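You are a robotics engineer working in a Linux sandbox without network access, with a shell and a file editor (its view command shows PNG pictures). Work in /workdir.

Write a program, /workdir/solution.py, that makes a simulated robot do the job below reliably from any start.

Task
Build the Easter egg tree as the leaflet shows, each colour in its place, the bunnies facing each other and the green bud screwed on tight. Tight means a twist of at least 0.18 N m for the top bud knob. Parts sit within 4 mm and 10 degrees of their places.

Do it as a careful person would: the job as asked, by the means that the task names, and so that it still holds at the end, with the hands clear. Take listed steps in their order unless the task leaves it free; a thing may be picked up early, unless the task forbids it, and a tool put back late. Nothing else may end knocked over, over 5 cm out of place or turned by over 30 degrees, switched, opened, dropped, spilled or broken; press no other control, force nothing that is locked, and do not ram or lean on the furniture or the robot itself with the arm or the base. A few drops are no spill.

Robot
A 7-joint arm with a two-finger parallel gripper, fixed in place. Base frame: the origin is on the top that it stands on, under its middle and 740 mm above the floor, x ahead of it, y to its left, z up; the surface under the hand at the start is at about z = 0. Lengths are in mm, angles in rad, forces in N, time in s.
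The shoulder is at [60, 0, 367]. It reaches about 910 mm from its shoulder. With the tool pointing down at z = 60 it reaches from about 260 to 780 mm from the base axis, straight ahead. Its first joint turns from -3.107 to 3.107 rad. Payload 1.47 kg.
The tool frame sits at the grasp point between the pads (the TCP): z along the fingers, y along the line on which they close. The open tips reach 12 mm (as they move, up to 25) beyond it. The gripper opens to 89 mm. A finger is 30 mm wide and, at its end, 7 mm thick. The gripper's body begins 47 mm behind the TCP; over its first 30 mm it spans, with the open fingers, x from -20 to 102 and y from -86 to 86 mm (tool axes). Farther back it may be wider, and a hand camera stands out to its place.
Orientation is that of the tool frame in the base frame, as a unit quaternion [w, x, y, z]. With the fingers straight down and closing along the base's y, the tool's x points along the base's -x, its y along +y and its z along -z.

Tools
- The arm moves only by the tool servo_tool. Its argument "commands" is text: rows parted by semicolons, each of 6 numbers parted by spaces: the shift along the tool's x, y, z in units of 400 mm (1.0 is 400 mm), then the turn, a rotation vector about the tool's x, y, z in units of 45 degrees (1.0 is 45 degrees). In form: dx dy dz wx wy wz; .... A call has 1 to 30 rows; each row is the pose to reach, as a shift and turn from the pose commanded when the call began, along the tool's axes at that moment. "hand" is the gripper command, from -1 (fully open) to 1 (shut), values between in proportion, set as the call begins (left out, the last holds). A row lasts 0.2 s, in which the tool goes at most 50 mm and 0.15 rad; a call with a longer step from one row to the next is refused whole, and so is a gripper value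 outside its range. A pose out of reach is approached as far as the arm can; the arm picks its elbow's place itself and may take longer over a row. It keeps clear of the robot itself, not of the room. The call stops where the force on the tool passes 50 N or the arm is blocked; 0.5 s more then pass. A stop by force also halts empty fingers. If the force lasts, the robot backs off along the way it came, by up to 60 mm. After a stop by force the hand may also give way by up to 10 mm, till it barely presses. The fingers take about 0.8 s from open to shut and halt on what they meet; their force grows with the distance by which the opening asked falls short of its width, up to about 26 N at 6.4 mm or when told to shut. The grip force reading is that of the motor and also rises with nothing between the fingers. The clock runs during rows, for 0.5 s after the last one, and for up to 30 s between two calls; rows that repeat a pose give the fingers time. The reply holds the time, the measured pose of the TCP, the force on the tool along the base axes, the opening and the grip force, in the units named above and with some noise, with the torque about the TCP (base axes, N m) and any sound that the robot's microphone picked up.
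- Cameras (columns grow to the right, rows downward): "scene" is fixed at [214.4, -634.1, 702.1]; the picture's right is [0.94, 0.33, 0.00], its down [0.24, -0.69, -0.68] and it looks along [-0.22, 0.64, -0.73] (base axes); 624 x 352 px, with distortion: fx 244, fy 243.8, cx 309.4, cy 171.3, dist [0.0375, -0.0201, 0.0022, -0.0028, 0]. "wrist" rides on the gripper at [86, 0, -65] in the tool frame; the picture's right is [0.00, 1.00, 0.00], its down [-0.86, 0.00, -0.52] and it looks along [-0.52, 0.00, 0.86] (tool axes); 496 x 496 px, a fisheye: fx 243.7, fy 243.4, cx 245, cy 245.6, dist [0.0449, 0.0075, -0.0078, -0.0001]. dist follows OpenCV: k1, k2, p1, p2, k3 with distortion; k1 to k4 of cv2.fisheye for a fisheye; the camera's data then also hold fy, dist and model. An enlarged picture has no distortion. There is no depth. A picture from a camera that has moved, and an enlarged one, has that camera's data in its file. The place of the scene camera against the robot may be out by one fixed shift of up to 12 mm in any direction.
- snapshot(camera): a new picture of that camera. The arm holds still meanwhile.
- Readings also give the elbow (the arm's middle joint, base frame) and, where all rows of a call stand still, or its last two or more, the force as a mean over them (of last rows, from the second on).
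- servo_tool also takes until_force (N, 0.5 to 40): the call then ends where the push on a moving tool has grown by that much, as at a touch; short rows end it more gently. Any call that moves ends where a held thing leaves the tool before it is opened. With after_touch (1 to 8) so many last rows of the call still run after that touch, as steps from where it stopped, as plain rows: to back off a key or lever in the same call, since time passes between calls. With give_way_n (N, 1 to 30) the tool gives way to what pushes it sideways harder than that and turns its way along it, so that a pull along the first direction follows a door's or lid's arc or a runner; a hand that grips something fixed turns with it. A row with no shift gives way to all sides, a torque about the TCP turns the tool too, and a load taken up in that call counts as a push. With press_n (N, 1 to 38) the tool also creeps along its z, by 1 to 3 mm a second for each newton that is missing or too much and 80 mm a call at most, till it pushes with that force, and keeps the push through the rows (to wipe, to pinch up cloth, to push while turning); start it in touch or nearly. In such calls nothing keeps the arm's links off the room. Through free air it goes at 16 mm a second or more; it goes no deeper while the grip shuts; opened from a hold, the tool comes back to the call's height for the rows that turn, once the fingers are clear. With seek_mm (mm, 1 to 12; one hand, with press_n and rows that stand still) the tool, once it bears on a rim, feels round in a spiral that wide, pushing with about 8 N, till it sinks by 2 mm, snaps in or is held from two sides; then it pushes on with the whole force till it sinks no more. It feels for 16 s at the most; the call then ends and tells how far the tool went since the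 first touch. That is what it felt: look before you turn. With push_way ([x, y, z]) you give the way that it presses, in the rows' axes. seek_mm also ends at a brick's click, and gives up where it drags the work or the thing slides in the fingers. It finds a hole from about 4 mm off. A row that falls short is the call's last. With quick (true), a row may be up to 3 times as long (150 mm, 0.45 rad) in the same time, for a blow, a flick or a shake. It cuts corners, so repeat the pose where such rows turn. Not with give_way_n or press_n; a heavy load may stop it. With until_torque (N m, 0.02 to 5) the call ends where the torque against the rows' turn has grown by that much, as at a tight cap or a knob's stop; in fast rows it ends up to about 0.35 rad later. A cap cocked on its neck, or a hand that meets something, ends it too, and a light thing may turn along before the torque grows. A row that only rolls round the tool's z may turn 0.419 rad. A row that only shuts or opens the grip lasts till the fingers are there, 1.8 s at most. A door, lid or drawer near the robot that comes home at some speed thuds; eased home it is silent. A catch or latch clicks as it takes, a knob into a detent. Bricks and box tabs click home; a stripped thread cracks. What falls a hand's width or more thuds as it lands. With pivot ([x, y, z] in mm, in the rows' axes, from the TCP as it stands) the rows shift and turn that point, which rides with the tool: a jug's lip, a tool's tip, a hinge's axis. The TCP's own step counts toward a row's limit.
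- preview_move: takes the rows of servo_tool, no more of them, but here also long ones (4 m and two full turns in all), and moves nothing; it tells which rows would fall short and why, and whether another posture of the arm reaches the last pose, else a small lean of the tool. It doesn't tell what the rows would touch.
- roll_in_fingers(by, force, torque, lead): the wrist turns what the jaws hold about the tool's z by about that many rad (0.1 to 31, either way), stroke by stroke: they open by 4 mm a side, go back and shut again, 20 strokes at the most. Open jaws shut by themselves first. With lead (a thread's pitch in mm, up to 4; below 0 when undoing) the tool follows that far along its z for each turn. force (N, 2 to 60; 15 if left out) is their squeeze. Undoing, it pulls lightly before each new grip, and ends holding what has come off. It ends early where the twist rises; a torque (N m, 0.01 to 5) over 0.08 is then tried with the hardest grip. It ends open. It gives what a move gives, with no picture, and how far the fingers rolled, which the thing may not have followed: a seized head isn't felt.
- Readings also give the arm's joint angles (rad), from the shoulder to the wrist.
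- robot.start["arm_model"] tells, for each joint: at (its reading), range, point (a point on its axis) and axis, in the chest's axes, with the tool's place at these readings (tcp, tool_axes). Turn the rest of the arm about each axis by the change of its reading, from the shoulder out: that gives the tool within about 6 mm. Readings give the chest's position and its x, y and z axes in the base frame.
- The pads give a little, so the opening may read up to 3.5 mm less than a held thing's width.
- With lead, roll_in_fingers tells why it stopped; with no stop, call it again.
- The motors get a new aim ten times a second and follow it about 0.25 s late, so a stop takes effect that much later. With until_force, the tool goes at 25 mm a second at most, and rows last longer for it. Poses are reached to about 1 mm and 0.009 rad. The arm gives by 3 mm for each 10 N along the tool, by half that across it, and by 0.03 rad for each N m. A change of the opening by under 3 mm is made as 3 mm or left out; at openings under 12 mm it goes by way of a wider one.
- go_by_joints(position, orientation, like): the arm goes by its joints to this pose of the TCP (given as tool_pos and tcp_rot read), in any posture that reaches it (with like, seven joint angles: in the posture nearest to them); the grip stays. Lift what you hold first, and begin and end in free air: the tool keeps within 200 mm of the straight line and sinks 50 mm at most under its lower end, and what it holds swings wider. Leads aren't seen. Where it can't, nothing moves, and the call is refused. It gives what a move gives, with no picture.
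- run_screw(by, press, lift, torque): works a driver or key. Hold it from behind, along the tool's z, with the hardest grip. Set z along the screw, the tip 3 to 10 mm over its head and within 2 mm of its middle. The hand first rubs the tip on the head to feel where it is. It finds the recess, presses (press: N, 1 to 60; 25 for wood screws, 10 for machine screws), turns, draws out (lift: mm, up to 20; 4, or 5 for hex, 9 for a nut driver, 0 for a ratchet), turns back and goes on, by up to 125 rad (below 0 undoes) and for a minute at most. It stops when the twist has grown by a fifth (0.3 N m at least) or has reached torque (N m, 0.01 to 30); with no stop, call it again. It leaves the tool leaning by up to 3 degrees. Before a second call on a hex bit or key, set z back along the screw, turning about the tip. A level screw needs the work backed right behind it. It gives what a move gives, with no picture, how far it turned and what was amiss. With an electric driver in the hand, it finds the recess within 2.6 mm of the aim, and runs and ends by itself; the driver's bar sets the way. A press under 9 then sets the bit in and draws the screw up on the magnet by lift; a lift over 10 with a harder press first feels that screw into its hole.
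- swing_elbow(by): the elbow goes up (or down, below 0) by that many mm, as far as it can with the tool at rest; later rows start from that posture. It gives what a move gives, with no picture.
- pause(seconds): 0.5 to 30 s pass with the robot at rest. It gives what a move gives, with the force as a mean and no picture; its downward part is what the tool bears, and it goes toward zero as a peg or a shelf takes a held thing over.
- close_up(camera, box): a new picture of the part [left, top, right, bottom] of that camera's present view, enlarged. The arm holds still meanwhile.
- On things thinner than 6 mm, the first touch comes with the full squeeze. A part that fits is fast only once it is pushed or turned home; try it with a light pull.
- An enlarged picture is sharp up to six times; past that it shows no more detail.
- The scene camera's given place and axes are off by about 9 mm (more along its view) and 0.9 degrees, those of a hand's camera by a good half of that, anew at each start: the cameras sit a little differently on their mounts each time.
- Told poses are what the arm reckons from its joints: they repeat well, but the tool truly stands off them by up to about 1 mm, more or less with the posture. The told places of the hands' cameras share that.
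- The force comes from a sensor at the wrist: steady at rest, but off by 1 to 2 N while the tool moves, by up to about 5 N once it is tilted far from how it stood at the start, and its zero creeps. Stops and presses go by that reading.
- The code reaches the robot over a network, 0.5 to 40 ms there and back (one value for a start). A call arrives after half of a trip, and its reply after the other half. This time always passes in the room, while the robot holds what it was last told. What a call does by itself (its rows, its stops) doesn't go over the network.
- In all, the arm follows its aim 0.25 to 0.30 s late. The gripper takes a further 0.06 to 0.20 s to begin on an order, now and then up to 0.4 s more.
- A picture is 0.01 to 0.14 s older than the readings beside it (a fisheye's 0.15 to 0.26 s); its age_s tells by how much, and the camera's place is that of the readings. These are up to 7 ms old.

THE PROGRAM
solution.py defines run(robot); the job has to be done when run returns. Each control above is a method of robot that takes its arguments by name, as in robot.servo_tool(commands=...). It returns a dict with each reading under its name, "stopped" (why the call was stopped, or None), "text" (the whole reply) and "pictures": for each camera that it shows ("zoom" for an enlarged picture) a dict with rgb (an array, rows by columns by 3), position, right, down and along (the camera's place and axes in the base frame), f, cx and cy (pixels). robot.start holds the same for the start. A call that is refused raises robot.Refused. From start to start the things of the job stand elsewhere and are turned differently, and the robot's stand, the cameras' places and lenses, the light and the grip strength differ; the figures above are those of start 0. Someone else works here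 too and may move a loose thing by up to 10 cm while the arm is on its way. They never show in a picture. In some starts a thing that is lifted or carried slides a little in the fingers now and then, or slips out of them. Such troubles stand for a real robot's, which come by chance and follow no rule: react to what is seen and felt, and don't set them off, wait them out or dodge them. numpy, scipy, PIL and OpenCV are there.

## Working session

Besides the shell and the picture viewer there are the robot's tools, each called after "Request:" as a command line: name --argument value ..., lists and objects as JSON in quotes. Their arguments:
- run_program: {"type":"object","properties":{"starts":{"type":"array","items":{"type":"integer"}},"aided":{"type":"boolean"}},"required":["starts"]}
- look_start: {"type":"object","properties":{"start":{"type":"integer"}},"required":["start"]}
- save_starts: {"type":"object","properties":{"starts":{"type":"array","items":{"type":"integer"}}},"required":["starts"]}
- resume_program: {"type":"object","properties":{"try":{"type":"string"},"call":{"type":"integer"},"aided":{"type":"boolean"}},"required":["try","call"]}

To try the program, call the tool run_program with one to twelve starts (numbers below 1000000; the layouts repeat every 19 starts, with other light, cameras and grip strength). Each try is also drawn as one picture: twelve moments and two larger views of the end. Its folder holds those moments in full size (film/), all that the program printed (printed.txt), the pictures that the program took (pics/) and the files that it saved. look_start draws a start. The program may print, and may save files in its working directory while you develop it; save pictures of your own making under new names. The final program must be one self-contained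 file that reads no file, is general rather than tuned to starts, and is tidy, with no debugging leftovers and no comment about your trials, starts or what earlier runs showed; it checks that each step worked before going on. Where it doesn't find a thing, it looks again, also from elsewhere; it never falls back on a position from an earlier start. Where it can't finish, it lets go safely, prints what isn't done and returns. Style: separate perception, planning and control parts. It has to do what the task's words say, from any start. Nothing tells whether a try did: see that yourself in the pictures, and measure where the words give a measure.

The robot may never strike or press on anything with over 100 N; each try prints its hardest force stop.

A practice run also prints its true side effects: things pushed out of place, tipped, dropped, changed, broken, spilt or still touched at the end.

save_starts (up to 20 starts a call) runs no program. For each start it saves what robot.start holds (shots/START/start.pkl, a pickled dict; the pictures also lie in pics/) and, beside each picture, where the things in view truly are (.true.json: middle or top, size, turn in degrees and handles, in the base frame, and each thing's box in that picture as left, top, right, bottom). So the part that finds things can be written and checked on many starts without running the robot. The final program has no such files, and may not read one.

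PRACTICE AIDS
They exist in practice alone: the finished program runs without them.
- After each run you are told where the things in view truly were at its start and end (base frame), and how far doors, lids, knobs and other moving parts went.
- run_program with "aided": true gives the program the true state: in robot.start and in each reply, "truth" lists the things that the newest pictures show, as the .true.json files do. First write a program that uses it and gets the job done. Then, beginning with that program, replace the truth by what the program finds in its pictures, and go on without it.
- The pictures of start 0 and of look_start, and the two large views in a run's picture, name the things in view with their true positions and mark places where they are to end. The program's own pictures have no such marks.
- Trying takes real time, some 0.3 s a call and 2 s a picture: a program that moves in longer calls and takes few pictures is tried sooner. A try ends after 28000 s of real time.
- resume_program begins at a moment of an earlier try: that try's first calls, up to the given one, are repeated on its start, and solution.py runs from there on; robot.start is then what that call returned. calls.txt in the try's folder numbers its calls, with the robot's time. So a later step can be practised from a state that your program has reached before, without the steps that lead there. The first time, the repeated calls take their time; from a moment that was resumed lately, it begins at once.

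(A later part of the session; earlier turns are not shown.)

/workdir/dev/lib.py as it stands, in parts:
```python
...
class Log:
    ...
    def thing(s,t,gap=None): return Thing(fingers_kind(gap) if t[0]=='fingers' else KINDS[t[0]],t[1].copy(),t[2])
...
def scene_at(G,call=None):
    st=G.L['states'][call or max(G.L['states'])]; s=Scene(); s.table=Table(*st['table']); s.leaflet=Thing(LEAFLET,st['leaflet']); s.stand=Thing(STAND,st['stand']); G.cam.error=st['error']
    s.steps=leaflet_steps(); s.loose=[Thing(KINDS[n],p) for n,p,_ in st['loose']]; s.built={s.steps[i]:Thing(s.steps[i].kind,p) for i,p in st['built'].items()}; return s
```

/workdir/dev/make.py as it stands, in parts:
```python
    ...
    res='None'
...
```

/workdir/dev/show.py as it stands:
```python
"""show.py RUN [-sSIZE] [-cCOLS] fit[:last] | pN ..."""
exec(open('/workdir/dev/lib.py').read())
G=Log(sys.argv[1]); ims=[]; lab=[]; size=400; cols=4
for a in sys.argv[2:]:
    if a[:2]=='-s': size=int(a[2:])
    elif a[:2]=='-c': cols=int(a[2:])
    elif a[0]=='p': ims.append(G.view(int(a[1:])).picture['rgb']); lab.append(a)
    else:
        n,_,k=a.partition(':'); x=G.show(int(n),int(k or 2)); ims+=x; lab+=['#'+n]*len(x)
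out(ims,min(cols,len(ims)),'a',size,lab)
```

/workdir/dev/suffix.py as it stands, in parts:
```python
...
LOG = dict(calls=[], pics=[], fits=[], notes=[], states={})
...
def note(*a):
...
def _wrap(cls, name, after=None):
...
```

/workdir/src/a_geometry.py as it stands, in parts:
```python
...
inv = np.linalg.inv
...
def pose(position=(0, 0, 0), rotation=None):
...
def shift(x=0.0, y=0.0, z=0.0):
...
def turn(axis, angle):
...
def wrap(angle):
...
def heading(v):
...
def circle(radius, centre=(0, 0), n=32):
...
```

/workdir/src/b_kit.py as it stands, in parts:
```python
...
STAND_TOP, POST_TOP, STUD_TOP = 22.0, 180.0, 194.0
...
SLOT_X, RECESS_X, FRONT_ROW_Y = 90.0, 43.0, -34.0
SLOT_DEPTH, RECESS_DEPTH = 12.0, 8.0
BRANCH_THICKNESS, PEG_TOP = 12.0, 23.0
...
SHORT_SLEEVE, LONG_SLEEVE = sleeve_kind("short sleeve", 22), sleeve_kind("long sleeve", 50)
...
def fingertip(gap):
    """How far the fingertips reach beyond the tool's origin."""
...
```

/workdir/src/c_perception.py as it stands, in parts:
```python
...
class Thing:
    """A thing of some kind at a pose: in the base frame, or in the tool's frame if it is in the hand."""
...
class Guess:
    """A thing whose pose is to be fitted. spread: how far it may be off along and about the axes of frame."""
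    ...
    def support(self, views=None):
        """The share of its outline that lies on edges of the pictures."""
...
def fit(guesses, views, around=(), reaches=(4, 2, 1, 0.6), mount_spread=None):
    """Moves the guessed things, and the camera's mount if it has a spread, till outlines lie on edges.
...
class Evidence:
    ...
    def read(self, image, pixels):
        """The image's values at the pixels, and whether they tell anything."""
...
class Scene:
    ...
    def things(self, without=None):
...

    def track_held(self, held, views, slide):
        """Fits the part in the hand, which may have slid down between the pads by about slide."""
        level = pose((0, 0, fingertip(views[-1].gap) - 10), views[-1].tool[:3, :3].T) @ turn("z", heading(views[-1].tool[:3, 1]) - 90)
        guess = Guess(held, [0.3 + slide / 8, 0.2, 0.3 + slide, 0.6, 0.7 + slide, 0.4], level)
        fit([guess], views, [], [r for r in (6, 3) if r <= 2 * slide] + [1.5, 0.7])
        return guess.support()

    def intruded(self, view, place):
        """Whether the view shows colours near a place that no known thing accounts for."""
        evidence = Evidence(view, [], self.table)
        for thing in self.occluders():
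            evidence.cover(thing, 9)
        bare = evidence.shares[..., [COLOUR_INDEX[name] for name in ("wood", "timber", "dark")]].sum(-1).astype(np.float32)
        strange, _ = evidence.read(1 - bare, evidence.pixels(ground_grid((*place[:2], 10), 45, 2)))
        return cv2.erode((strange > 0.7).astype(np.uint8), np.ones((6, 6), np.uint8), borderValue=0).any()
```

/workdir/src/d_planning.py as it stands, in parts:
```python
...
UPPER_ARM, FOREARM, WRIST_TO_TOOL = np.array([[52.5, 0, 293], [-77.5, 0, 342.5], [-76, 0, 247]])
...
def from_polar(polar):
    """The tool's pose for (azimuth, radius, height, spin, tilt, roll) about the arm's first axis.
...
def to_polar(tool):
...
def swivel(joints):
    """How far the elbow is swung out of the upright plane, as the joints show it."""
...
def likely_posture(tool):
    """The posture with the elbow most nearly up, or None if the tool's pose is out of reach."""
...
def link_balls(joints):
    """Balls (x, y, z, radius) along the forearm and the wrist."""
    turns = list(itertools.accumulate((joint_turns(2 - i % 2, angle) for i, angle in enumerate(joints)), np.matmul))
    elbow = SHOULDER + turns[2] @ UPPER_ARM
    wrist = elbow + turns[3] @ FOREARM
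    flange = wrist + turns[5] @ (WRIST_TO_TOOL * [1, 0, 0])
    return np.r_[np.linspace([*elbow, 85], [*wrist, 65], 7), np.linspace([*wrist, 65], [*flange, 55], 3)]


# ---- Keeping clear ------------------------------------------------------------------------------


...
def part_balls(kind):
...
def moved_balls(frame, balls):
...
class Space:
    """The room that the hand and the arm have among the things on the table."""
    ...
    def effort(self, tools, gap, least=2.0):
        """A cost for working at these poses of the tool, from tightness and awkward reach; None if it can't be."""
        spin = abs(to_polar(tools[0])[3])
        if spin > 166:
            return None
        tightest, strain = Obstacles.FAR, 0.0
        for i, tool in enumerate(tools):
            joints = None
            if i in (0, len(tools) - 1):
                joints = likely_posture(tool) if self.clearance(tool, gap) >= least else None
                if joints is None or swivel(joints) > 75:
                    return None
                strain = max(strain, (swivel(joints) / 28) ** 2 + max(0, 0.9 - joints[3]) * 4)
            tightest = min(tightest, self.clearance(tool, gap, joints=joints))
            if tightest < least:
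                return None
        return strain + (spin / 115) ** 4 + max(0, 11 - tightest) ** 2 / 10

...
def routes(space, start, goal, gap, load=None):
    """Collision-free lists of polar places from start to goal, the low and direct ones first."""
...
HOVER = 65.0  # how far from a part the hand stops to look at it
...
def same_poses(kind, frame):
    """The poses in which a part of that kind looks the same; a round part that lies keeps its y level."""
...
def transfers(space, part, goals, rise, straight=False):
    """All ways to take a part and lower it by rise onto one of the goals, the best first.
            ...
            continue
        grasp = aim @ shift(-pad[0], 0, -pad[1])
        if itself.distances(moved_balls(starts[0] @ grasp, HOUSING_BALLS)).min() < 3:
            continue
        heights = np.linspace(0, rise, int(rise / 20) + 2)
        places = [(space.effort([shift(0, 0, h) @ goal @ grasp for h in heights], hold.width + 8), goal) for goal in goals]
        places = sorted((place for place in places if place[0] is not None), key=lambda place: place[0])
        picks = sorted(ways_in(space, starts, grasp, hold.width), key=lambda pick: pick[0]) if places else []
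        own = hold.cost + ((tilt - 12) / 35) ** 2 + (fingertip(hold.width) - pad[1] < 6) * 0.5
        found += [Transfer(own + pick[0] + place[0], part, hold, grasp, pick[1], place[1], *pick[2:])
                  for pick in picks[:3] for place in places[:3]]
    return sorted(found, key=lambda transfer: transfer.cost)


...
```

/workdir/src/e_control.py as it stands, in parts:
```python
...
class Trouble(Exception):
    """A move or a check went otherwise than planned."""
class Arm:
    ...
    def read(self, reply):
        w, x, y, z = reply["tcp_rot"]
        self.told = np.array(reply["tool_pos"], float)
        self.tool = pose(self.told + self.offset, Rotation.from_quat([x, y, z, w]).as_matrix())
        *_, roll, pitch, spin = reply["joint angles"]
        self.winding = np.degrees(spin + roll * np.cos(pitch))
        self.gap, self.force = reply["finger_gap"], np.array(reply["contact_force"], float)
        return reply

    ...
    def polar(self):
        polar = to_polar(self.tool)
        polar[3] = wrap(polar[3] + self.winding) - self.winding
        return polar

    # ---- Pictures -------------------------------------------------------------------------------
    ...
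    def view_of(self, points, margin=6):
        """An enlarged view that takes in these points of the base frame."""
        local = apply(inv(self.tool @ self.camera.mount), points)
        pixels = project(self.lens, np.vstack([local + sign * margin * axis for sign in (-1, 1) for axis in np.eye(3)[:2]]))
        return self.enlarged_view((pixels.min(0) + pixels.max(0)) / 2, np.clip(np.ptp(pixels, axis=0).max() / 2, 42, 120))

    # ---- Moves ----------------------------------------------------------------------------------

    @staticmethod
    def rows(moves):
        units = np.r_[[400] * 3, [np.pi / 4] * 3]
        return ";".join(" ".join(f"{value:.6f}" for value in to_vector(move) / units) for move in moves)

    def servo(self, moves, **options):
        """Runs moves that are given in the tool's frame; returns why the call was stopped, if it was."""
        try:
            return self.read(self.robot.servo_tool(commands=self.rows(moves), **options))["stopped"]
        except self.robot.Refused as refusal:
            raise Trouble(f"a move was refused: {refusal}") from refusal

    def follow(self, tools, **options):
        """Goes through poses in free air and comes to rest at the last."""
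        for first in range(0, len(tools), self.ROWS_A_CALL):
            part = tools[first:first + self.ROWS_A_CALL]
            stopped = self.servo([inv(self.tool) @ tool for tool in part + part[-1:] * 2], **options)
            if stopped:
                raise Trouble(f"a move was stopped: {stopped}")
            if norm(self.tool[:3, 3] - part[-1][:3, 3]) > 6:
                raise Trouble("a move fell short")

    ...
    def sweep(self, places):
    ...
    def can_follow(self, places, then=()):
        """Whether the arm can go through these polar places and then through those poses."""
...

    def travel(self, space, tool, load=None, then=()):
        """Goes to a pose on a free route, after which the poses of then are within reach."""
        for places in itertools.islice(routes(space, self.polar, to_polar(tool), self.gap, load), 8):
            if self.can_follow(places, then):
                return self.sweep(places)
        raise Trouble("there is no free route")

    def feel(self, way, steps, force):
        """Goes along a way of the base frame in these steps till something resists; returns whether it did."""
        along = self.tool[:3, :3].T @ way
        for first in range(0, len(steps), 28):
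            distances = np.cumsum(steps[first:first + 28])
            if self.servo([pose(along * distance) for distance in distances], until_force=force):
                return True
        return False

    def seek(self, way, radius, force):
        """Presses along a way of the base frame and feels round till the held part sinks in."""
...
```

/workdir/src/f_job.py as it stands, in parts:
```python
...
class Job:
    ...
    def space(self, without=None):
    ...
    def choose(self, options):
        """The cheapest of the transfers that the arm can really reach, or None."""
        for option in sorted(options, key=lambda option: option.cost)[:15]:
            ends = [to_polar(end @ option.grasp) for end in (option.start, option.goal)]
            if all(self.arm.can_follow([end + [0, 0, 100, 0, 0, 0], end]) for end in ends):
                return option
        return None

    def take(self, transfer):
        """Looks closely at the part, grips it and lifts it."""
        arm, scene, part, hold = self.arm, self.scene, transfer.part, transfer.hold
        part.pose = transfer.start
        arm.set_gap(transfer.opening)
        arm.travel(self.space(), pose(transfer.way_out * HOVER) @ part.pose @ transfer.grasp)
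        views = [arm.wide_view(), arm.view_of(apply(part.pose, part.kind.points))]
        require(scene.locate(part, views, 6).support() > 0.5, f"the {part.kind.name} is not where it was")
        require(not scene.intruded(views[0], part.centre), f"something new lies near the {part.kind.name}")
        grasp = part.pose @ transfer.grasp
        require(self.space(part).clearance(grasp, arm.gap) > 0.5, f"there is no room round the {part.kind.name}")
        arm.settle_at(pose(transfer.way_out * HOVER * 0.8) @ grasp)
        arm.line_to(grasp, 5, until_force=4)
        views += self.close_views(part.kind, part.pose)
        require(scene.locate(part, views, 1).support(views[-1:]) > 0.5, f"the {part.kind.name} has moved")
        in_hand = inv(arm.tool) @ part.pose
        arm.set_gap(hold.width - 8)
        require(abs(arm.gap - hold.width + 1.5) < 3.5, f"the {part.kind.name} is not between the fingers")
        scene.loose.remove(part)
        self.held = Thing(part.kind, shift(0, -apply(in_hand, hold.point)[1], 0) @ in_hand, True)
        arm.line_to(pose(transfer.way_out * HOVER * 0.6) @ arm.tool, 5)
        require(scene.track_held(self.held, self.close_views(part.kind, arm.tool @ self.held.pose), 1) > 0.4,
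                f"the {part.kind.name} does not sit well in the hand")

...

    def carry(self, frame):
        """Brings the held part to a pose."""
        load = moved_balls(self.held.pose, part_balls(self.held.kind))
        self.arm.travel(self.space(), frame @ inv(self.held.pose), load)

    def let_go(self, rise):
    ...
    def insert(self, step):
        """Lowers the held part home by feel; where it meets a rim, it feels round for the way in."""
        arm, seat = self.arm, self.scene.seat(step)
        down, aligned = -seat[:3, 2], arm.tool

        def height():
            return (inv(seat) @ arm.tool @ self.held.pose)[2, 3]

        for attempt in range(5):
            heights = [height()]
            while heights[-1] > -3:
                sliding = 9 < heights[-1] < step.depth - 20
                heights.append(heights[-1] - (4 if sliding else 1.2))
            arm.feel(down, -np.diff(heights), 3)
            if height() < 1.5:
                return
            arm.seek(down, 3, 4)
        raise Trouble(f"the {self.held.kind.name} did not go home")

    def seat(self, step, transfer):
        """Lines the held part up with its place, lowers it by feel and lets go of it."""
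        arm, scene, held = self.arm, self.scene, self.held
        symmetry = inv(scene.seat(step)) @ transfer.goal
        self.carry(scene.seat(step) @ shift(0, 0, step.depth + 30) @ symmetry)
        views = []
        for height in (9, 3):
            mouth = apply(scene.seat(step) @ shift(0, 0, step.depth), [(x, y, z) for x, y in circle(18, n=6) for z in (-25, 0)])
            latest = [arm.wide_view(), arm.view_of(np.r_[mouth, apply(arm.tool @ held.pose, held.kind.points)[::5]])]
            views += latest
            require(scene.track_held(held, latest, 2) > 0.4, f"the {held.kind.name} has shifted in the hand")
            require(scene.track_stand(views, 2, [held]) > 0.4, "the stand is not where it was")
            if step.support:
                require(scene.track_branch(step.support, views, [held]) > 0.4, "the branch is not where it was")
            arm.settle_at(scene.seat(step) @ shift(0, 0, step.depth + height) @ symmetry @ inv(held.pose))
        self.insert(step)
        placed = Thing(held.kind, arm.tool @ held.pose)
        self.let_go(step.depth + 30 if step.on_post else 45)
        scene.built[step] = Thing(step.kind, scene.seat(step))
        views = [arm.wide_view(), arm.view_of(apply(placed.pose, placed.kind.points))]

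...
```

Request:
run_program --starts '[0]'

```text
start 0: the program ran to its end; ended at 255 s after 178 calls; force stops 0; side effects: et hare0 is still touched; picture: runs/019_start0/film.png
truly, at the start (base frame, mm): tree stand middle [327.0, 129.0, 97.0], turned -94.0 degrees; short trunk sleeve middle [343.0, 615.0, 11.0], turned 166.0 degrees; long branch middle [332.0, 307.0, 12.0], turned 5.0 degrees; painted egg middle [445.0, -327.0, 21.0], turned 27.0 degrees; painted egg middle [506.0, -86.0, 21.0], turned -3.0 degrees; painted egg middle [329.0, -144.0, 21.0], turned -179.0 degrees; painted egg middle [279.0, -253.0, 21.0], turned 52.0 degrees; long trunk sleeve middle [286.0, 494.0, 25.0], turned -123.0 degrees; medium branch middle [355.0, 400.0, 12.0], turned -178.0 degrees; painted egg middle [197.0, -247.0, 21.0], turned -25.0 degrees; painted egg middle [413.0, -214.0, 21.0], turned 49.0 degrees; long trunk sleeve middle [378.0, 484.0, 25.0], turned 126.0 degrees; short branch middle [110.0, 460.0, 12.0], turned 112.0 degrees; painted egg middle [432.0, -38.0, 21.0], turned 165.0 degrees; painted egg middle [62.0, -292.0, 21.0], turned 115.0 degrees; wooden bunny middle [221.0, -134.0, 38.0], turned -65.0 degrees
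truly, at the end (base frame, mm): tree stand middle [324.0, 129.0, 97.0], turned -93.0 degrees; long branch middle [332.0, 307.0, 12.0], turned 5.0 degrees; painted egg middle [445.0, -327.0, 21.0], turned 27.0 degrees; painted egg middle [506.0, -86.0, 21.0], turned -3.0 degrees; painted egg middle [329.0, -144.0, 21.0], turned -179.0 degrees; painted egg middle [279.0, -253.0, 21.0], turned 52.0 degrees; long trunk sleeve middle [286.0, 494.0, 25.0], turned -123.0 degrees; medium branch middle [355.0, 400.0, 12.0], turned -178.0 degrees; painted egg middle [197.0, -247.0, 21.0], turned -25.0 degrees; painted egg middle [413.0, -214.0, 21.0], turned 49.0 degrees; long trunk sleeve middle [378.0, 484.0, 25.0], turned 126.0 degrees; short branch middle [110.0, 460.0, 12.0], turned 112.0 degrees; painted egg middle [432.0, -38.0, 21.0], turned 165.0 degrees; painted egg middle [62.0, -292.0, 21.0], turned 115.0 degrees; wooden bunny middle [294.0, 222.0, 53.0], turned -93.0 degrees; potted wooden tulip middle [292.0, 173.0, 46.0], turned 108.0 degrees
[178] EXC the white bunny did not go home
178 calls 71 pics 139s (robot 109s) ['[178] TROUBLE in insert the white bunny did not go home']
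```

```bash
cd /workdir && cat runs/019_start0/notes.txt | cut -c1-200
```

```text
[38]  #0 find_fixtures stand [-1.6 -3.4  0.2  0.   0.   0.6] s0.60
[38]  #1 find_fixtures stand [-1.6 -3.2  0.2 -0.  -0.   0.6] s0.95
[71]  #2 calibrate stand [ 0.2  0.5  1.8 -0.   0.1  0.1] s0.93
[71]  #3 find_loose leaflet [-4.6 -4.4 -0.   0.   0.1  0.1] s0.68
[71] mount [ 0.5  3.5  5.8  0.2  0.1 -0.1] found 19 ['bud']
[73] plan tulip  c4.5 hold (0, 0, 23.7) [-41 413  36  11   0] [ 37 293  51 -41   0]
[79]  #45 locate tulip [0.5 0.4 0.  0.  0.1 0. ] s0.84
[85]  #46 locate tulip [-0.1 -0.2 -0.1 -0.   0.2 -0. ] s0.81
[88]  #47 track_held tulip [ 0.1  0.  -0.2  0.3 -0.2  0. ] s0.71
[88] taken gap 31.9
[93]  #48 track_held tulip [ 0.1 -0.1 -0.2  0.  -0.1 -0. ] s0.70
[93]  #49 track_stand stand [ 0.1  0.5  0.5 -0.1  0.1  0. ] s0.93
[99]  #50 track_held tulip [ 0.  -0.   0.1 -0.   0.4 -0. ] s0.68
[99]  #51 track_stand stand [ 0.  -0.  -0.2 -0.   0.  -0. ] s0.92
[104] feel True [295.6 174.8  51.4] [-0.3 -0.5  0.3]
[104] home [-0.3 -0.2  0.4]
[108] BUILT tulip
[110] plan tulip  c4.6 hold (0, 0, 23.7) [-21 377  37   6   0] [ 21 246  51  50   0]
[116]  #52 locate tulip [ 0.5 -0.1 -0.6  0.   0.1  0. ] s0.84
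[122]  #53 locate tulip [-0.   0.1 -0.   0.   0.1  0. ] s0.80
[125]  #54 track_held tulip [ 0.   0.1 -0.1  0.1 -0.6  0. ] s0.69
[125] taken gap 31.9
[129]  #55 track_held tulip [ 0.  -0.1 -0.2 -0.  -0.1  0. ] s0.64
[129]  #56 track_stand stand [ 0.1 -0.5 -0.2 -0.  -0.  -0. ] s0.97
[135]  #57 track_held tulip [-0.2 -0.   0.2 -0.   0.2 -0. ] s0.64
[135]  #58 track_stand stand [-0.1  0.1 -0.1 -0.  -0.1  0.1] s0.98
[140] feel True [289.8  88.9  51.1] [-0.2 -0.4  0.6]
[140] home [0.1 0.3 0.9]
[144] BUILT tulip
[146] plan white bunny  c2.4 hold (3, 0, 36) [-40 212  49 -24   0] [  42  324   59 -137    0]
[152]  #59 locate white bunny [ 0.5  0.5 -0.2  0.   0.2 -0.5] s0.59
[156]  #60 locate white bunny [-0.   0.   0.2  0.1 -0.  -0. ] s0.67
[159]  #61 track_held white bunny [ 0.1  0.  -0.  -0.1  0.3  0.1] s0.89
[159] taken gap 14.3
[164]  #62 track_held white bunny [ 0.1 -0.1 -0.3 -0.   0.2 -0. ] s0.57
[164]  #63 track_stand stand [-0.2  0.4  0.5  0.   0.  -0. ] s0.99
[167]  #64 track_held white bunny [ 0.5  0.   0.9 -0.2 -2.2  0.1] s0.62
[167]  #65 track_stand stand [-0.1 -0.2 -0.1  0.  -0.   0. ] s0.99
[169] feel True [299.6 218.8  71.2] [ 0.2 -0.4  0.2]
[170] seek [298.9 219.5  64. ] [ 0.6 -0.4  1.5] : it sank and bears again, or is held from two sides; the commanded pose i
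[171] feel True [298.9 219.5  64. ] [ 0.2 -0.2  1.3]
[172] seek [299.8 220.6  63.8] [-1.1  0.4  1.1] : it sank and bears again, or is held from two sides; the commanded pose i
[173] feel True [299.8 220.6  63.8] [-0.4 -0.2  0.8]
[174] seek [294.7 218.2  63. ] [ 4.2 -4.4  7.2] 
[175] feel True [294.8 218.2  63. ] [ 0.2 -0.6  1.3]
[176] seek [295.9 219.5  63. ] [0. 0. 1.] : it sank and bears again, or is held from two sides; the commanded pose i
[177] feel True [295.8 219.5  63. ] [-0.1 -0.3  1.2]
[178] seek [294.5 219.8  62.9] [ 0.8 -0.7  1.6] : it sank and bears again, or is held from two sides; the commanded pose i
[178] TROUBLE in insert the white bunny did not go home
[178] EXC the white bunny did not go home
```

```bash
cd /workdir && python3 dev/show.py 019 -s450 59:1 60:1 61:1 64:1
```

```text
(no output)
```

View /workdir/tmp/a.png

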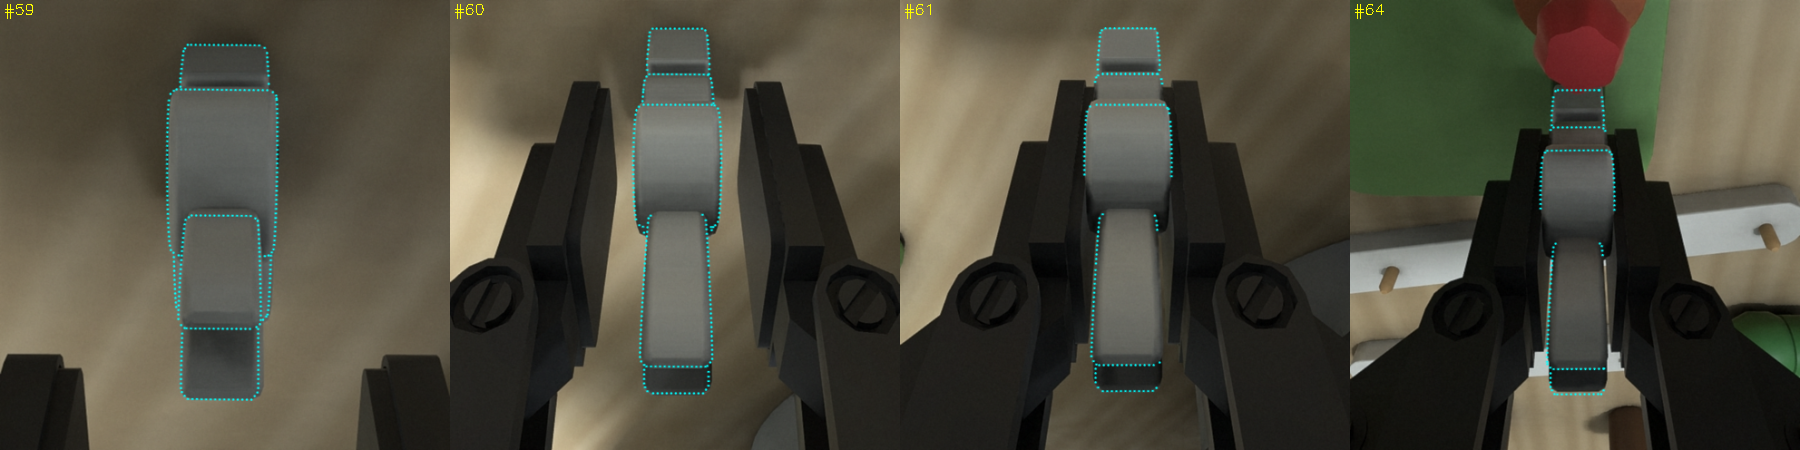

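```bash
cd /workdir && python3 - <<'E'
p='src/b_kit.py'; s=open(p).read()
s=s.replace("SLOT_DEPTH, RECESS_DEPTH = 12.0, 8.0","SOCKET_DEPTH = 8.0").replace("SLOT_DEPTH","SOCKET_DEPTH").replace("RECESS_DEPTH","SOCKET_DEPTH")
open(p,'w').write(s)
p='src/d_planning.py'; s=open(p).read()
s=s.replace("SLOT_DEPTH","SOCKET_DEPTH").replace("RECESS_DEPTH","SOCKET_DEPTH")
open(p,'w').write(s)
p='src/c_perception.py'; s=open(p).read()
i=s.index("    def track_held("); j=s.index("    def intruded(")
s=s[:i]+'''    @staticmethod
    def track_held(held, views, play):
        """Fits the part in the hand within play; it counts as having slid only if that fits clearly better."""
        tool, options = views[-1].tool, []
        level = pose((0, 0, fingertip(views[-1].gap) - 10), tool[:3, :3].T) @ turn("z", heading(tool[:3, 1]) - 90)
        for spread, reaches, handicap in ((play * np.array([1, 0.7, 1, 2, 2, 1.5]), (1.2, 0.7), 0),
                                          ([1, 0.3, 4, 1, 5, 0.6], (6, 3, 1.5, 0.7), 0.1)):
            guess = Guess(Thing(held.kind, held.pose, True), spread, level)
            fit([guess], views, [], reaches)
            options.append((guess.support() - handicap, guess.thing.pose))
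        support, held.pose = max(options, key=lambda option: option[0])
        return support

'''+s[j:]
open(p,'w').write(s)
p='src/f_job.py'; s=open(p).read()
s=s.replace("self.held.pose), 1) > 0.4","self.held.pose), 0.25) > 0.4").replace("scene.track_held(held, latest, 2)","scene.track_held(held, latest, 0.02)")
s=s.replace('''            arm.feel(down, -np.diff(heights), 3)
            if height() < 1.5:
                return
            arm.seek(down, 3, 4)
''','''            arm.feel(down, -np.diff(heights), 3 + attempt)
            if height() < 1.8:
                return
            if height() > step.depth - (STUD_TOP - POST_TOP) * step.on_post - 3 and step.kind.radius < 60:
                arm.seek(down, 3, 4)
''')
open(p,'w').write(s)
E
python3 dev/make.py resume 019 144
```

```text
[71, 108, 144, 178]
```

Request:
resume_program --try "019_start0" --call 144

```text
start 0: the program ran to its end; ended at 259 s after 93 calls; force stops 0; side effects: none; picture: runs/020_start0/film.png
truly, at the start (base frame, mm): tree stand middle [327.0, 129.0, 97.0], turned -94.0 degrees; short trunk sleeve middle [343.0, 615.0, 11.0], turned 166.0 degrees; long branch middle [332.0, 307.0, 12.0], turned 5.0 degrees; painted egg middle [445.0, -327.0, 21.0], turned 27.0 degrees; painted egg middle [506.0, -86.0, 21.0], turned -3.0 degrees; painted egg middle [329.0, -144.0, 21.0], turned -179.0 degrees; painted egg middle [279.0, -253.0, 21.0], turned 52.0 degrees; long trunk sleeve middle [286.0, 494.0, 25.0], turned -123.0 degrees; medium branch middle [355.0, 400.0, 12.0], turned -178.0 degrees; painted egg middle [197.0, -247.0, 21.0], turned -25.0 degrees; painted egg middle [413.0, -214.0, 21.0], turned 49.0 degrees; long trunk sleeve middle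 [378.0, 484.0, 25.0], turned 126.0 degrees; short branch middle [110.0, 460.0, 12.0], turned 112.0 degrees; painted egg middle [432.0, -38.0, 21.0], turned 165.0 degrees; painted egg middle [62.0, -292.0, 21.0], turned 115.0 degrees; wooden bunny middle [221.0, -134.0, 38.0], turned -65.0 degrees
truly, at the end (base frame, mm): tree stand middle [327.0, 129.0, 97.0], turned -94.0 degrees; long branch middle [332.0, 307.0, 12.0], turned 5.0 degrees; painted egg middle [445.0, -327.0, 21.0], turned 27.0 degrees; painted egg middle [506.0, -86.0, 21.0], turned -3.0 degrees; painted egg middle [329.0, -144.0, 21.0], turned -179.0 degrees; painted egg middle [279.0, -253.0, 21.0], turned 52.0 degrees; medium branch middle [355.0, 400.0, 12.0], turned -178.0 degrees; painted egg middle [197.0, -247.0, 21.0], turned -25.0 degrees; painted egg middle [413.0, -214.0, 21.0], turned 49.0 degrees; short branch middle [110.0, 460.0, 12.0], turned 112.0 degrees; painted egg middle [432.0, -38.0, 21.0], turned 165.0 degrees; painted egg middle [62.0, -292.0, 21.0], turned 115.0 degrees; wooden bunny middle [299.0, 222.0, 53.0], turned -94.0 degrees; potted wooden tulip middle [296.0, 174.0, 46.0], turned 106.0 degrees; wooden bunny middle [286.0, 42.0, 53.0], turned 86.0 degrees; potted wooden tulip middle [290.0, 88.0, 46.0], turned 68.0 degrees
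[93] EXC no short sleeve can be taken
93 calls 21 pics 49s (robot 45s) ['[93] TROUBLE in build no short sleeve can be taken']
```

```bash
cd /workdir && cat runs/020_start0/notes.txt | cut -c1-200
```

```text
[3] plan white bunny  c2.4 hold (3, 0, 36) [-40 212  49 -24   0] [  42  324   63 -137    0]
[9]  #0 locate white bunny [ 0.5  0.4 -0.1  0.   0.2 -0.1] s0.63
[15]  #1 locate white bunny [ 0.  -0.1  0.4  0.1  0.  -0. ] s0.69
[18]  #2 track_held white bunny [ 0.3 -0.1  0.1  0.4  0.3  0.1] s0.93
[18]  #3 track_held white bunny [ 0.4 -0.1  0.1  0.4  0.4  0.1] s0.90
[18] taken gap 14.3
[23]  #4 track_held white bunny [-0. -0. -0. -0.  0.  0.] s0.70
[23]  #5 track_held white bunny [ 0.2  0.  -0.5 -0.4  0.6  0.4] s0.64
[23]  #6 track_stand stand [-0.6 -0.   0.1  0.  -0.1 -0.1] s1.00
[29]  #7 track_held white bunny [-0. -0. -0. -0. -0.  0.] s0.61
[29]  #8 track_held white bunny [ 0.5 -0.  -0.  -0.3 -0.8  0.1] s0.65
[29]  #9 track_stand stand [ 0.1  0.1  0.   0.  -0.   0. ] s1.00
[32] feel True [298.8 218.   63.3] [-0.2 -0.1  0.5]
[32] home [ 0.2 -0.1  0.6]
[36] BUILT white bunny
[45] plan brown bunny  c5.4 hold (3, 0, 36) [-14 282  47 -39  25] [ 10 229  62  76  25]
[50]  #10 locate brown bunny [ 0.8 -0.4 -0.6 -0.1  0.1  0.1] s0.62
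[55]  #11 locate brown bunny [ 0.1 -0.2  1.1 -0.1  0.1  0. ] s0.68
[58]  #12 track_held brown bunny [ 0.1 -0.  -0.1 -0.2 -0.  -0.1] s0.79
[58]  #13 track_held brown bunny [ 0.1  0.  -0.4 -0.2  0.2  0.1] s0.77
[58] taken gap 14.3
[64]  #14 track_held brown bunny [-0. -0.  0. -0.  0.  0.] s0.70
[64]  #15 track_held brown bunny [-0.4  0.   0.1  0.   0.6  0.1] s0.71
[64]  #16 track_stand stand [-0.  -0.1 -0.2  0.   0.   0.1] s0.99
[70]  #17 track_held brown bunny [-0. -0.  0.  0.  0.  0.] s0.65
[70]  #18 track_held brown bunny [-0.4  0.   0.2 -0.1  0.4  0.5] s0.66
[70]  #19 track_stand stand [ 0.2 -0.1 -0.   0.   0.  -0. ] s0.99
[74] feel True [285.8  39.7  61.5] [ 0.1 -0.1  1.2]
[74] home [ 0.5 -0.1  0.4]
[78] BUILT brown bunny
[93] plan none
[93] TROUBLE in build no short sleeve can be taken
[93] EXC no short sleeve can be taken
```

```bash
cd /workdir && python3 - <<'E'
exec(open('/workdir/dev/lib.py').read())
G=Log('020'); s=scene_at(G)
print([r.get('would fall short') for n,k,r,t in G.calls[78:81]], [r.get('would fall short') for n,k,r,t in G.calls[36:38]]); print(G.calls[78][2]['text'][:600])
step=s.steps[4]; part=[p for p in s.loose if p.kind is SHORT_SLEEVE][0]
T=transfers(Space(s.things(part),s.table),part,same_poses(step.kind,s.seat(step)),step.depth+30)
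print(len(T))
for t in T[:16:2]:
    a,b=t.start@t.grasp,t.goal@t.grasp; print(round(t.cost,1),to_polar(a)[:5].round(),likely_posture(a),to_polar(b)[:5].round(),likely_posture(b))
E
```

```text
['row 2, 3, 4, 5, 6 (row 2: joint 1, 5 at its end (1 is at the shoulder); short by 94.0 mm and 0.384 rad; another posture of the arm reaches the last pose)', 'row 2, 3, 4, 5, 6 (row 2: joint 1, 5 at its end (1 is at the shoulder); short by 94.0 mm and 0.384 rad; another posture of the arm reaches the last pose)', 'row 2, 3, 4, 5, 6 (row 2: joint 1, 5 at its end (1 is at the shoulder); short by 94.0 mm and 0.384 rad; another posture of the arm reaches the last pose)'] [None, "row 5, 6 (row 5: the arm would meet the robot's body; short by 8.0 mm and 1.257 rad; another posture of the arm reaches the last pose)"]
would fall short: row 2, 3, 4, 5, 6 (row 2: joint 1, 5 at its end (1 is at the shoulder); short by 94.0 mm and 0.384 rad; another posture of the arm reaches the last pose)
27
10.2 [ 65. 675.  31. -95. -35.] [0.91 1.25 0.08 1.02 0.62 1.05 1.1 ] [ 23. 319.  53. -42. -35.] [ 0.27  0.52 -0.05  2.29  0.43  0.92  0.2 ]
10.6 [ 65. 675.  31. -95. -35.] [0.91 1.25 0.08 1.02 0.62 1.05 1.1 ] [ 25. 320.  53.  31. -35.] [ 0.63  0.54 -0.06  2.25 -0.24  0.94 -0.2 ]
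10.8 [  65.  673.   31. -110.  -35.] [0.88 1.11 0.15 1.3  0.7  0.76 1.2 ] [ 24. 321.  53. -13. -35.] [0.3  0.56 0.05 2.21 0.08 0.99 0.1 ]
11.0 [ 65. 675.  31. -95. -40.] [0.82 1.29 0.22 0.97 0.55 1.07 1.1 ] [ 24. 319.  52.   2. -40.] [ 0.41  0.62  0.02  2.11 -0.03  1.11  0.  ]
11.1 [ 66. 675.  31.  99. -35.] [ 1.47  1.21 -0.27  1.13 -0.46  0.91 -1.2 ] [ 24. 321.  53. -13. -35.] [0.3  0.56 0.05 2.21 0.08 0.99 0.1 ]
11.2 [ 65. 675.  31. -95. -40.] [0.82 1.29 0.22 0.97 0.55 1.07 1.1 ] [ 25. 318.  52.  31. -40.] [ 0.67  0.59 -0.08  2.18 -0.23  1.04 -0.2 ]
11.7 [  65.  674.   31. -110.  -40.] [0.87 1.14 0.14 1.28 0.82 0.81 1.1 ] [ 24. 319.  52.   2. -40.] [ 0.41  0.62  0.02  2.11 -0.03  1.11  0.  ]
11.7 [  65.  674.   31. -110.  -40.] [0.87 1.14 0.14 1.28 0.82 0.81 1.1 ] [ 24. 319.  52. -13. -40.] [0.29 0.62 0.06 2.13 0.08 1.09 0.1 ]
```

```bash
cd /workdir && python3 - <<'E'
exec(open('/workdir/dev/lib.py').read())
G=Log('020')
for i,(n,k,r,t) in enumerate(G.calls):
    if n=='servo_tool' and len(k['commands'].split(';'))>8: print(i,r['tool_pos'],r['joint angles'],r['elbow'])
E
```

```text
5 [266.3, -124.3, 170.3] [0.208, -0.744, -0.944, 2.974, -0.819, 0.85, 0.794] [-102.9, -77.9, 603.0]
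13 [222.4, -137.5, 48.4] [0.941, -0.51, -2.112, 2.909, -1.672, 0.438, 1.576] [-2.2, -161.2, 610.1]
16 [222.6, -137.5, 87.2] [0.408, -0.347, -1.506, 3.03, -1.213, 0.375, 1.227] [-8.0, -86.1, 644.1]
19 [334.8, 134.4, 300.2] [0.552, -0.548, -0.087, 2.621, -0.052, 1.068, 2.037] [-30.0, -60.9, 643.9]
20 [299.7, 217.4, 100.9] [0.595, 0.084, 0.133, 2.779, -0.042, 0.274, 2.412] [118.8, 47.9, 654.9]
31 [298.6, 217.9, 63.4] [0.642, 0.246, 0.068, 2.758, -0.124, 0.134, 2.478] [155.8, 75.7, 637.9]
47 [328.5, -60.8, 112.2] [-0.143, -0.096, -0.105, 2.937, -1.744, 0.283, 2.363] [83.1, -9.0, 664.0]
53 [334.9, -68.1, 46.6] [-0.155, 0.283, -0.037, 2.751, -2.232, 0.354, 2.939] [190.2, -22.0, 634.0]
56 [331.4, -64.0, 85.2] [-0.136, 0.075, -0.089, 2.85, -1.997, 0.297, 2.655] [133.0, -14.9, 655.1]
60 [299.2, 36.0, 109.6] [1.948, -0.442, -2.342, 2.583, -2.822, -0.361, 1.03] [152.9, -133.1, 616.0]
73 [285.9, 39.2, 61.6] [2.122, -0.607, -2.545, 2.548, -2.854, -0.262, 0.88] [191.0, -157.1, 583.0]
```

View /workdir/runs/020_start0/film.png

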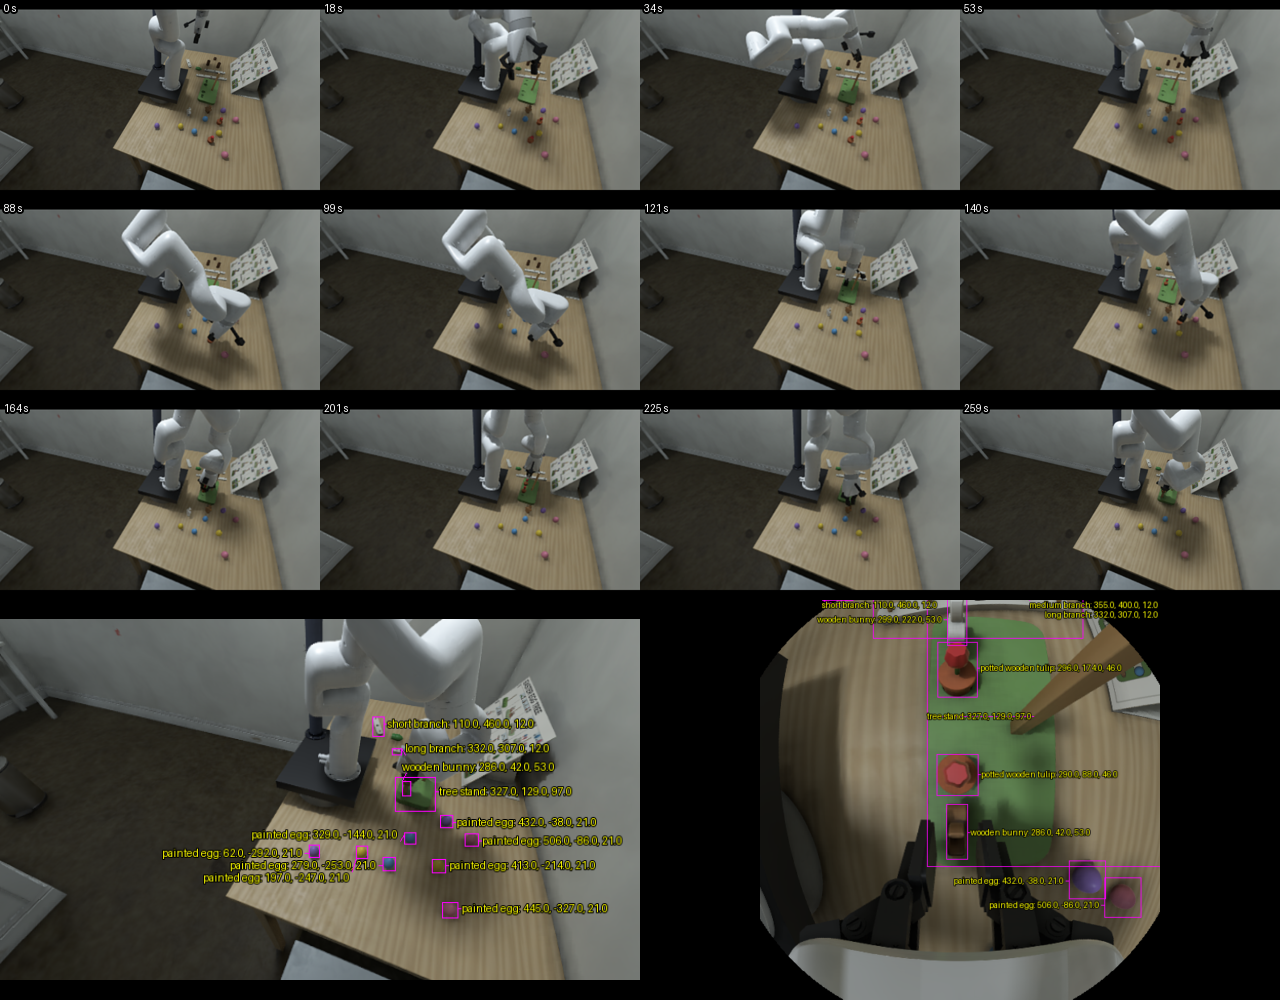

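```bash
cd /workdir && python3 - <<'E'
p='src/e_control.py'; s=open(p).read()
s=s.replace('''        *_, roll, pitch, spin = reply["joint angles"]
        self.winding = np.degrees(spin + roll * np.cos(pitch))
''','''        self.joints = np.array(reply["joint angles"], float)
''').replace('''        polar = to_polar(self.tool)
        polar[3] = wrap(polar[3] + self.winding) - self.winding
        return polar
''','''        polar, winding = to_polar(self.tool), np.degrees(self.joints[6] + self.joints[4] * np.cos(self.joints[5]))
        polar[3] = wrap(polar[3] + winding) - winding
        return polar
''')
i=s.index("    def travel("); j=s.index("    def feel(")
s=s[:i]+'''    def take_route(self, space, goal, load, then=()):
        """Goes to a polar place on a free route after which the poses of then are in reach; returns whether it did."""
        for places in itertools.islice(routes(space, self.polar, goal, self.gap, load), 6):
            if self.can_follow(places, then):
                self.sweep(places)
                return True
        return False

    def unwind(self, space, load=None):
        """Rises into free air and takes up a plain posture there."""
        azimuth, radius, _, spin, tilt, roll = self.polar
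        radius = np.clip(radius, 300, 400)
        if not any(self.take_route(space, np.array([azimuth, radius, height, spin, tilt, roll]), load)
                   for height in (380, 330, 290)):
            raise Trouble("there is no way up")
        hub = from_polar((azimuth, radius, 380, np.clip(spin, -120, 120), 0, 0))
        if abs(self.joints - likely_posture(hub)).max() > 1.3:
            x, y, z, w = Rotation.from_matrix(hub[:3, :3]).as_quat()
            self.command("go_by_joints", position=hub[:3, 3].tolist(), orientation=[w, x, y, z],
                         like=likely_posture(hub).tolist())

    def travel(self, space, tool, load=None, then=()):
        """Goes to a pose on a free route; if the wrist is wound up, it is unwound on the way."""
        if abs(self.joints[4]) > 2.3 or not self.take_route(space, to_polar(tool), load, then):
            self.unwind(space, load)
            if not self.take_route(space, to_polar(tool), load, then):
                raise Trouble("there is no free route")

'''+s[j:]
i=s.index("    def servo("); j=s.index("    def follow(")
s=s[:i]+'''    def command(self, name, **arguments):
        """Calls one of the robot's moving controls; returns why it was stopped, if it was."""
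        try:
            return self.read(getattr(self.robot, name)(**arguments))["stopped"]
        except self.robot.Refused as refusal:
            raise Trouble(f"a move was refused: {refusal}") from refusal

    def servo(self, moves, **options):
        """Runs moves that are given in the tool's frame."""
        return self.command("servo_tool", commands=self.rows(moves), **options)

'''+s[j:]
open(p,'w').write(s)
p='src/d_planning.py'; s=open(p).read()
s=s.replace('''    flange = wrist + turns[5] @ (WRIST_TO_TOOL * [1, 0, 0])
    return np.r_[np.linspace([*elbow, 85], [*wrist, 65], 7), np.linspace([*wrist, 65], [*flange, 55], 3)]
''','''    flange = wrist + turns[5] @ (WRIST_TO_TOOL * [1, 0, 0])
    balls = np.r_[np.linspace([*elbow, 85], [*wrist, 65], 7), np.linspace([*wrist, 65], [*flange, 55], 3)]
    if abs(joints[5]) < 0.35:  # a nearly straight wrist may swing round to any side of the tool
        balls = np.r_[balls, moved_balls(pose(flange, turns[5]), np.c_[circle(76, n=8), np.full((8, 2), [0, 60])])]
    return balls
''')
s=s.replace('''                strain = max(strain, (swivel(joints) / 28) ** 2 + max(0, 0.9 - joints[3]) * 4)
''','''                bend = joints[5] * np.cos(joints[4])
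                strain = max(strain, (swivel(joints) / 28) ** 2 + max(0, 0.9 - joints[3]) * 4 + np.clip(0.25 - bend, 0, 0.3) * 6)
''')
s=s.replace("((tilt - 12) / 35) ** 2","(tilt / 35) ** 2")
open(p,'w').write(s)
p='src/f_job.py'; s=open(p).read()
s=s.replace('''        for option in sorted(options, key=lambda option: option.cost)[:15]:
''','''        self.arm.unwind(self.space())
        for option in sorted(options, key=lambda option: option.cost)[:15]:
''')
s=s.replace('''        arm.travel(self.space(), pose(transfer.way_out * HOVER) @ part.pose @ transfer.grasp)
''','''        grasp = part.pose @ transfer.grasp
        arm.travel(self.space(), pose(transfer.way_out * HOVER) @ grasp, then=[grasp])
''')
s=s.replace('''    def carry(self, frame):
        """Brings the held part to a pose."""
        load = moved_balls(self.held.pose, part_balls(self.held.kind))
        self.arm.travel(self.space(), frame @ inv(self.held.pose), load)
''','''    def carry(self, goal, rise):
        """Brings the held part to a place that is rise above goal."""
        load, tool = moved_balls(self.held.pose, part_balls(self.held.kind)), goal @ inv(self.held.pose)
        self.arm.travel(self.space(), shift(0, 0, rise) @ tool, load, then=[tool])
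''').replace("self.carry(scene.seat(step) @ shift(0, 0, step.depth + 30) @ symmetry)","self.carry(transfer.goal, step.depth + 30)")
open(p,'w').write(s)
E
cat >> dev/suffix.py <<'E'
_wrap(Arm, 'command', lambda a, r, name, **k: name != 'servo_tool' and note(name, r, a.told, np.round(a.joints, 2).tolist(), LOG['calls'][-1][2]['clock'], LOG['calls'][-1][2]['text'].split('\n')[-1][:200]))
E
python3 dev/make.py resume 020 78
```

```text
[1, 36, 78, 93]
```

Request:
resume_program --try "020_start0" --call 222

```text
start 0: the program ran to its end; ended at 286 s after 18 calls; force stops 0; side effects: none; picture: runs/021_start0/film.png
truly, at the start (base frame, mm): tree stand middle [327.0, 129.0, 97.0], turned -94.0 degrees; short trunk sleeve middle [343.0, 615.0, 11.0], turned 166.0 degrees; long branch middle [332.0, 307.0, 12.0], turned 5.0 degrees; painted egg middle [445.0, -327.0, 21.0], turned 27.0 degrees; painted egg middle [506.0, -86.0, 21.0], turned -3.0 degrees; painted egg middle [329.0, -144.0, 21.0], turned -179.0 degrees; painted egg middle [279.0, -253.0, 21.0], turned 52.0 degrees; long trunk sleeve middle [286.0, 494.0, 25.0], turned -123.0 degrees; medium branch middle [355.0, 400.0, 12.0], turned -178.0 degrees; painted egg middle [197.0, -247.0, 21.0], turned -25.0 degrees; painted egg middle [413.0, -214.0, 21.0], turned 49.0 degrees; long trunk sleeve middle [378.0, 484.0, 25.0], turned 126.0 degrees; short branch middle [110.0, 460.0, 12.0], turned 112.0 degrees; painted egg middle [432.0, -38.0, 21.0], turned 165.0 degrees; painted egg middle [62.0, -292.0, 21.0], turned 115.0 degrees; wooden bunny middle [221.0, -134.0, 38.0], turned -65.0 degrees
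truly, at the end (base frame, mm): tree stand middle [327.0, 129.0, 97.0], turned -94.0 degrees; short trunk sleeve middle [343.0, 615.0, 11.0], turned 166.0 degrees; long branch middle [332.0, 307.0, 12.0], turned 5.0 degrees; painted egg middle [445.0, -327.0, 21.0], turned 27.0 degrees; painted egg middle [506.0, -86.0, 21.0], turned -3.0 degrees; painted egg middle [329.0, -144.0, 21.0], turned -179.0 degrees; painted egg middle [279.0, -253.0, 21.0], turned 52.0 degrees; long trunk sleeve middle [286.0, 494.0, 25.0], turned -123.0 degrees; medium branch middle [355.0, 400.0, 12.0], turned -178.0 degrees; painted egg middle [197.0, -247.0, 21.0], turned -25.0 degrees; painted egg middle [413.0, -214.0, 21.0], turned 49.0 degrees; long trunk sleeve middle [378.0, 484.0, 25.0], turned 126.0 degrees; short branch middle [110.0, 460.0, 12.0], turned 112.0 degrees; painted egg middle [432.0, -38.0, 21.0], turned 165.0 degrees; painted egg middle [62.0, -292.0, 21.0], turned 115.0 degrees; wooden bunny middle [299.0, 222.0, 53.0], turned -94.0 degrees
[18] EXC the short sleeve has moved
18 calls 4 pics 9s (robot 7s) ['[18] TROUBLE in take the short sleeve has moved']
```

```bash
cd /workdir && cat runs/021_start0/notes.txt | cut -c1-200
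```

```text
[4] go_by_joints None [354.9  51.5 380.1] [0.23, -0.62, -0.05, 2.44, -0.03, 1.32, -1.3] 268.2 chest axes: [[1.0, 0.0, 0.0], [0.0, 1.0, 0.0], [0.0, 0.0, 1.0]]
[6] plan short sleeve  c9.4 hold (0, 0, 15) [ 65 675  31 -95 -35] [ 23 319  53 -42 -35]
[12]  #0 locate short sleeve [ 2.7  0.5  0.8 -0.1 -0.1 -0. ] s0.79
[18]  #1 locate short sleeve [-0.4  0.1 -0.5 -0.1 -0.1 -0. ] s0.52
[18] TROUBLE in take the short sleeve has moved
[18] EXC the short sleeve has moved
```

```bash
cd /workdir && python3 dev/show.py 021 -s450 0:2 1:2
```

```text
(no output)
```

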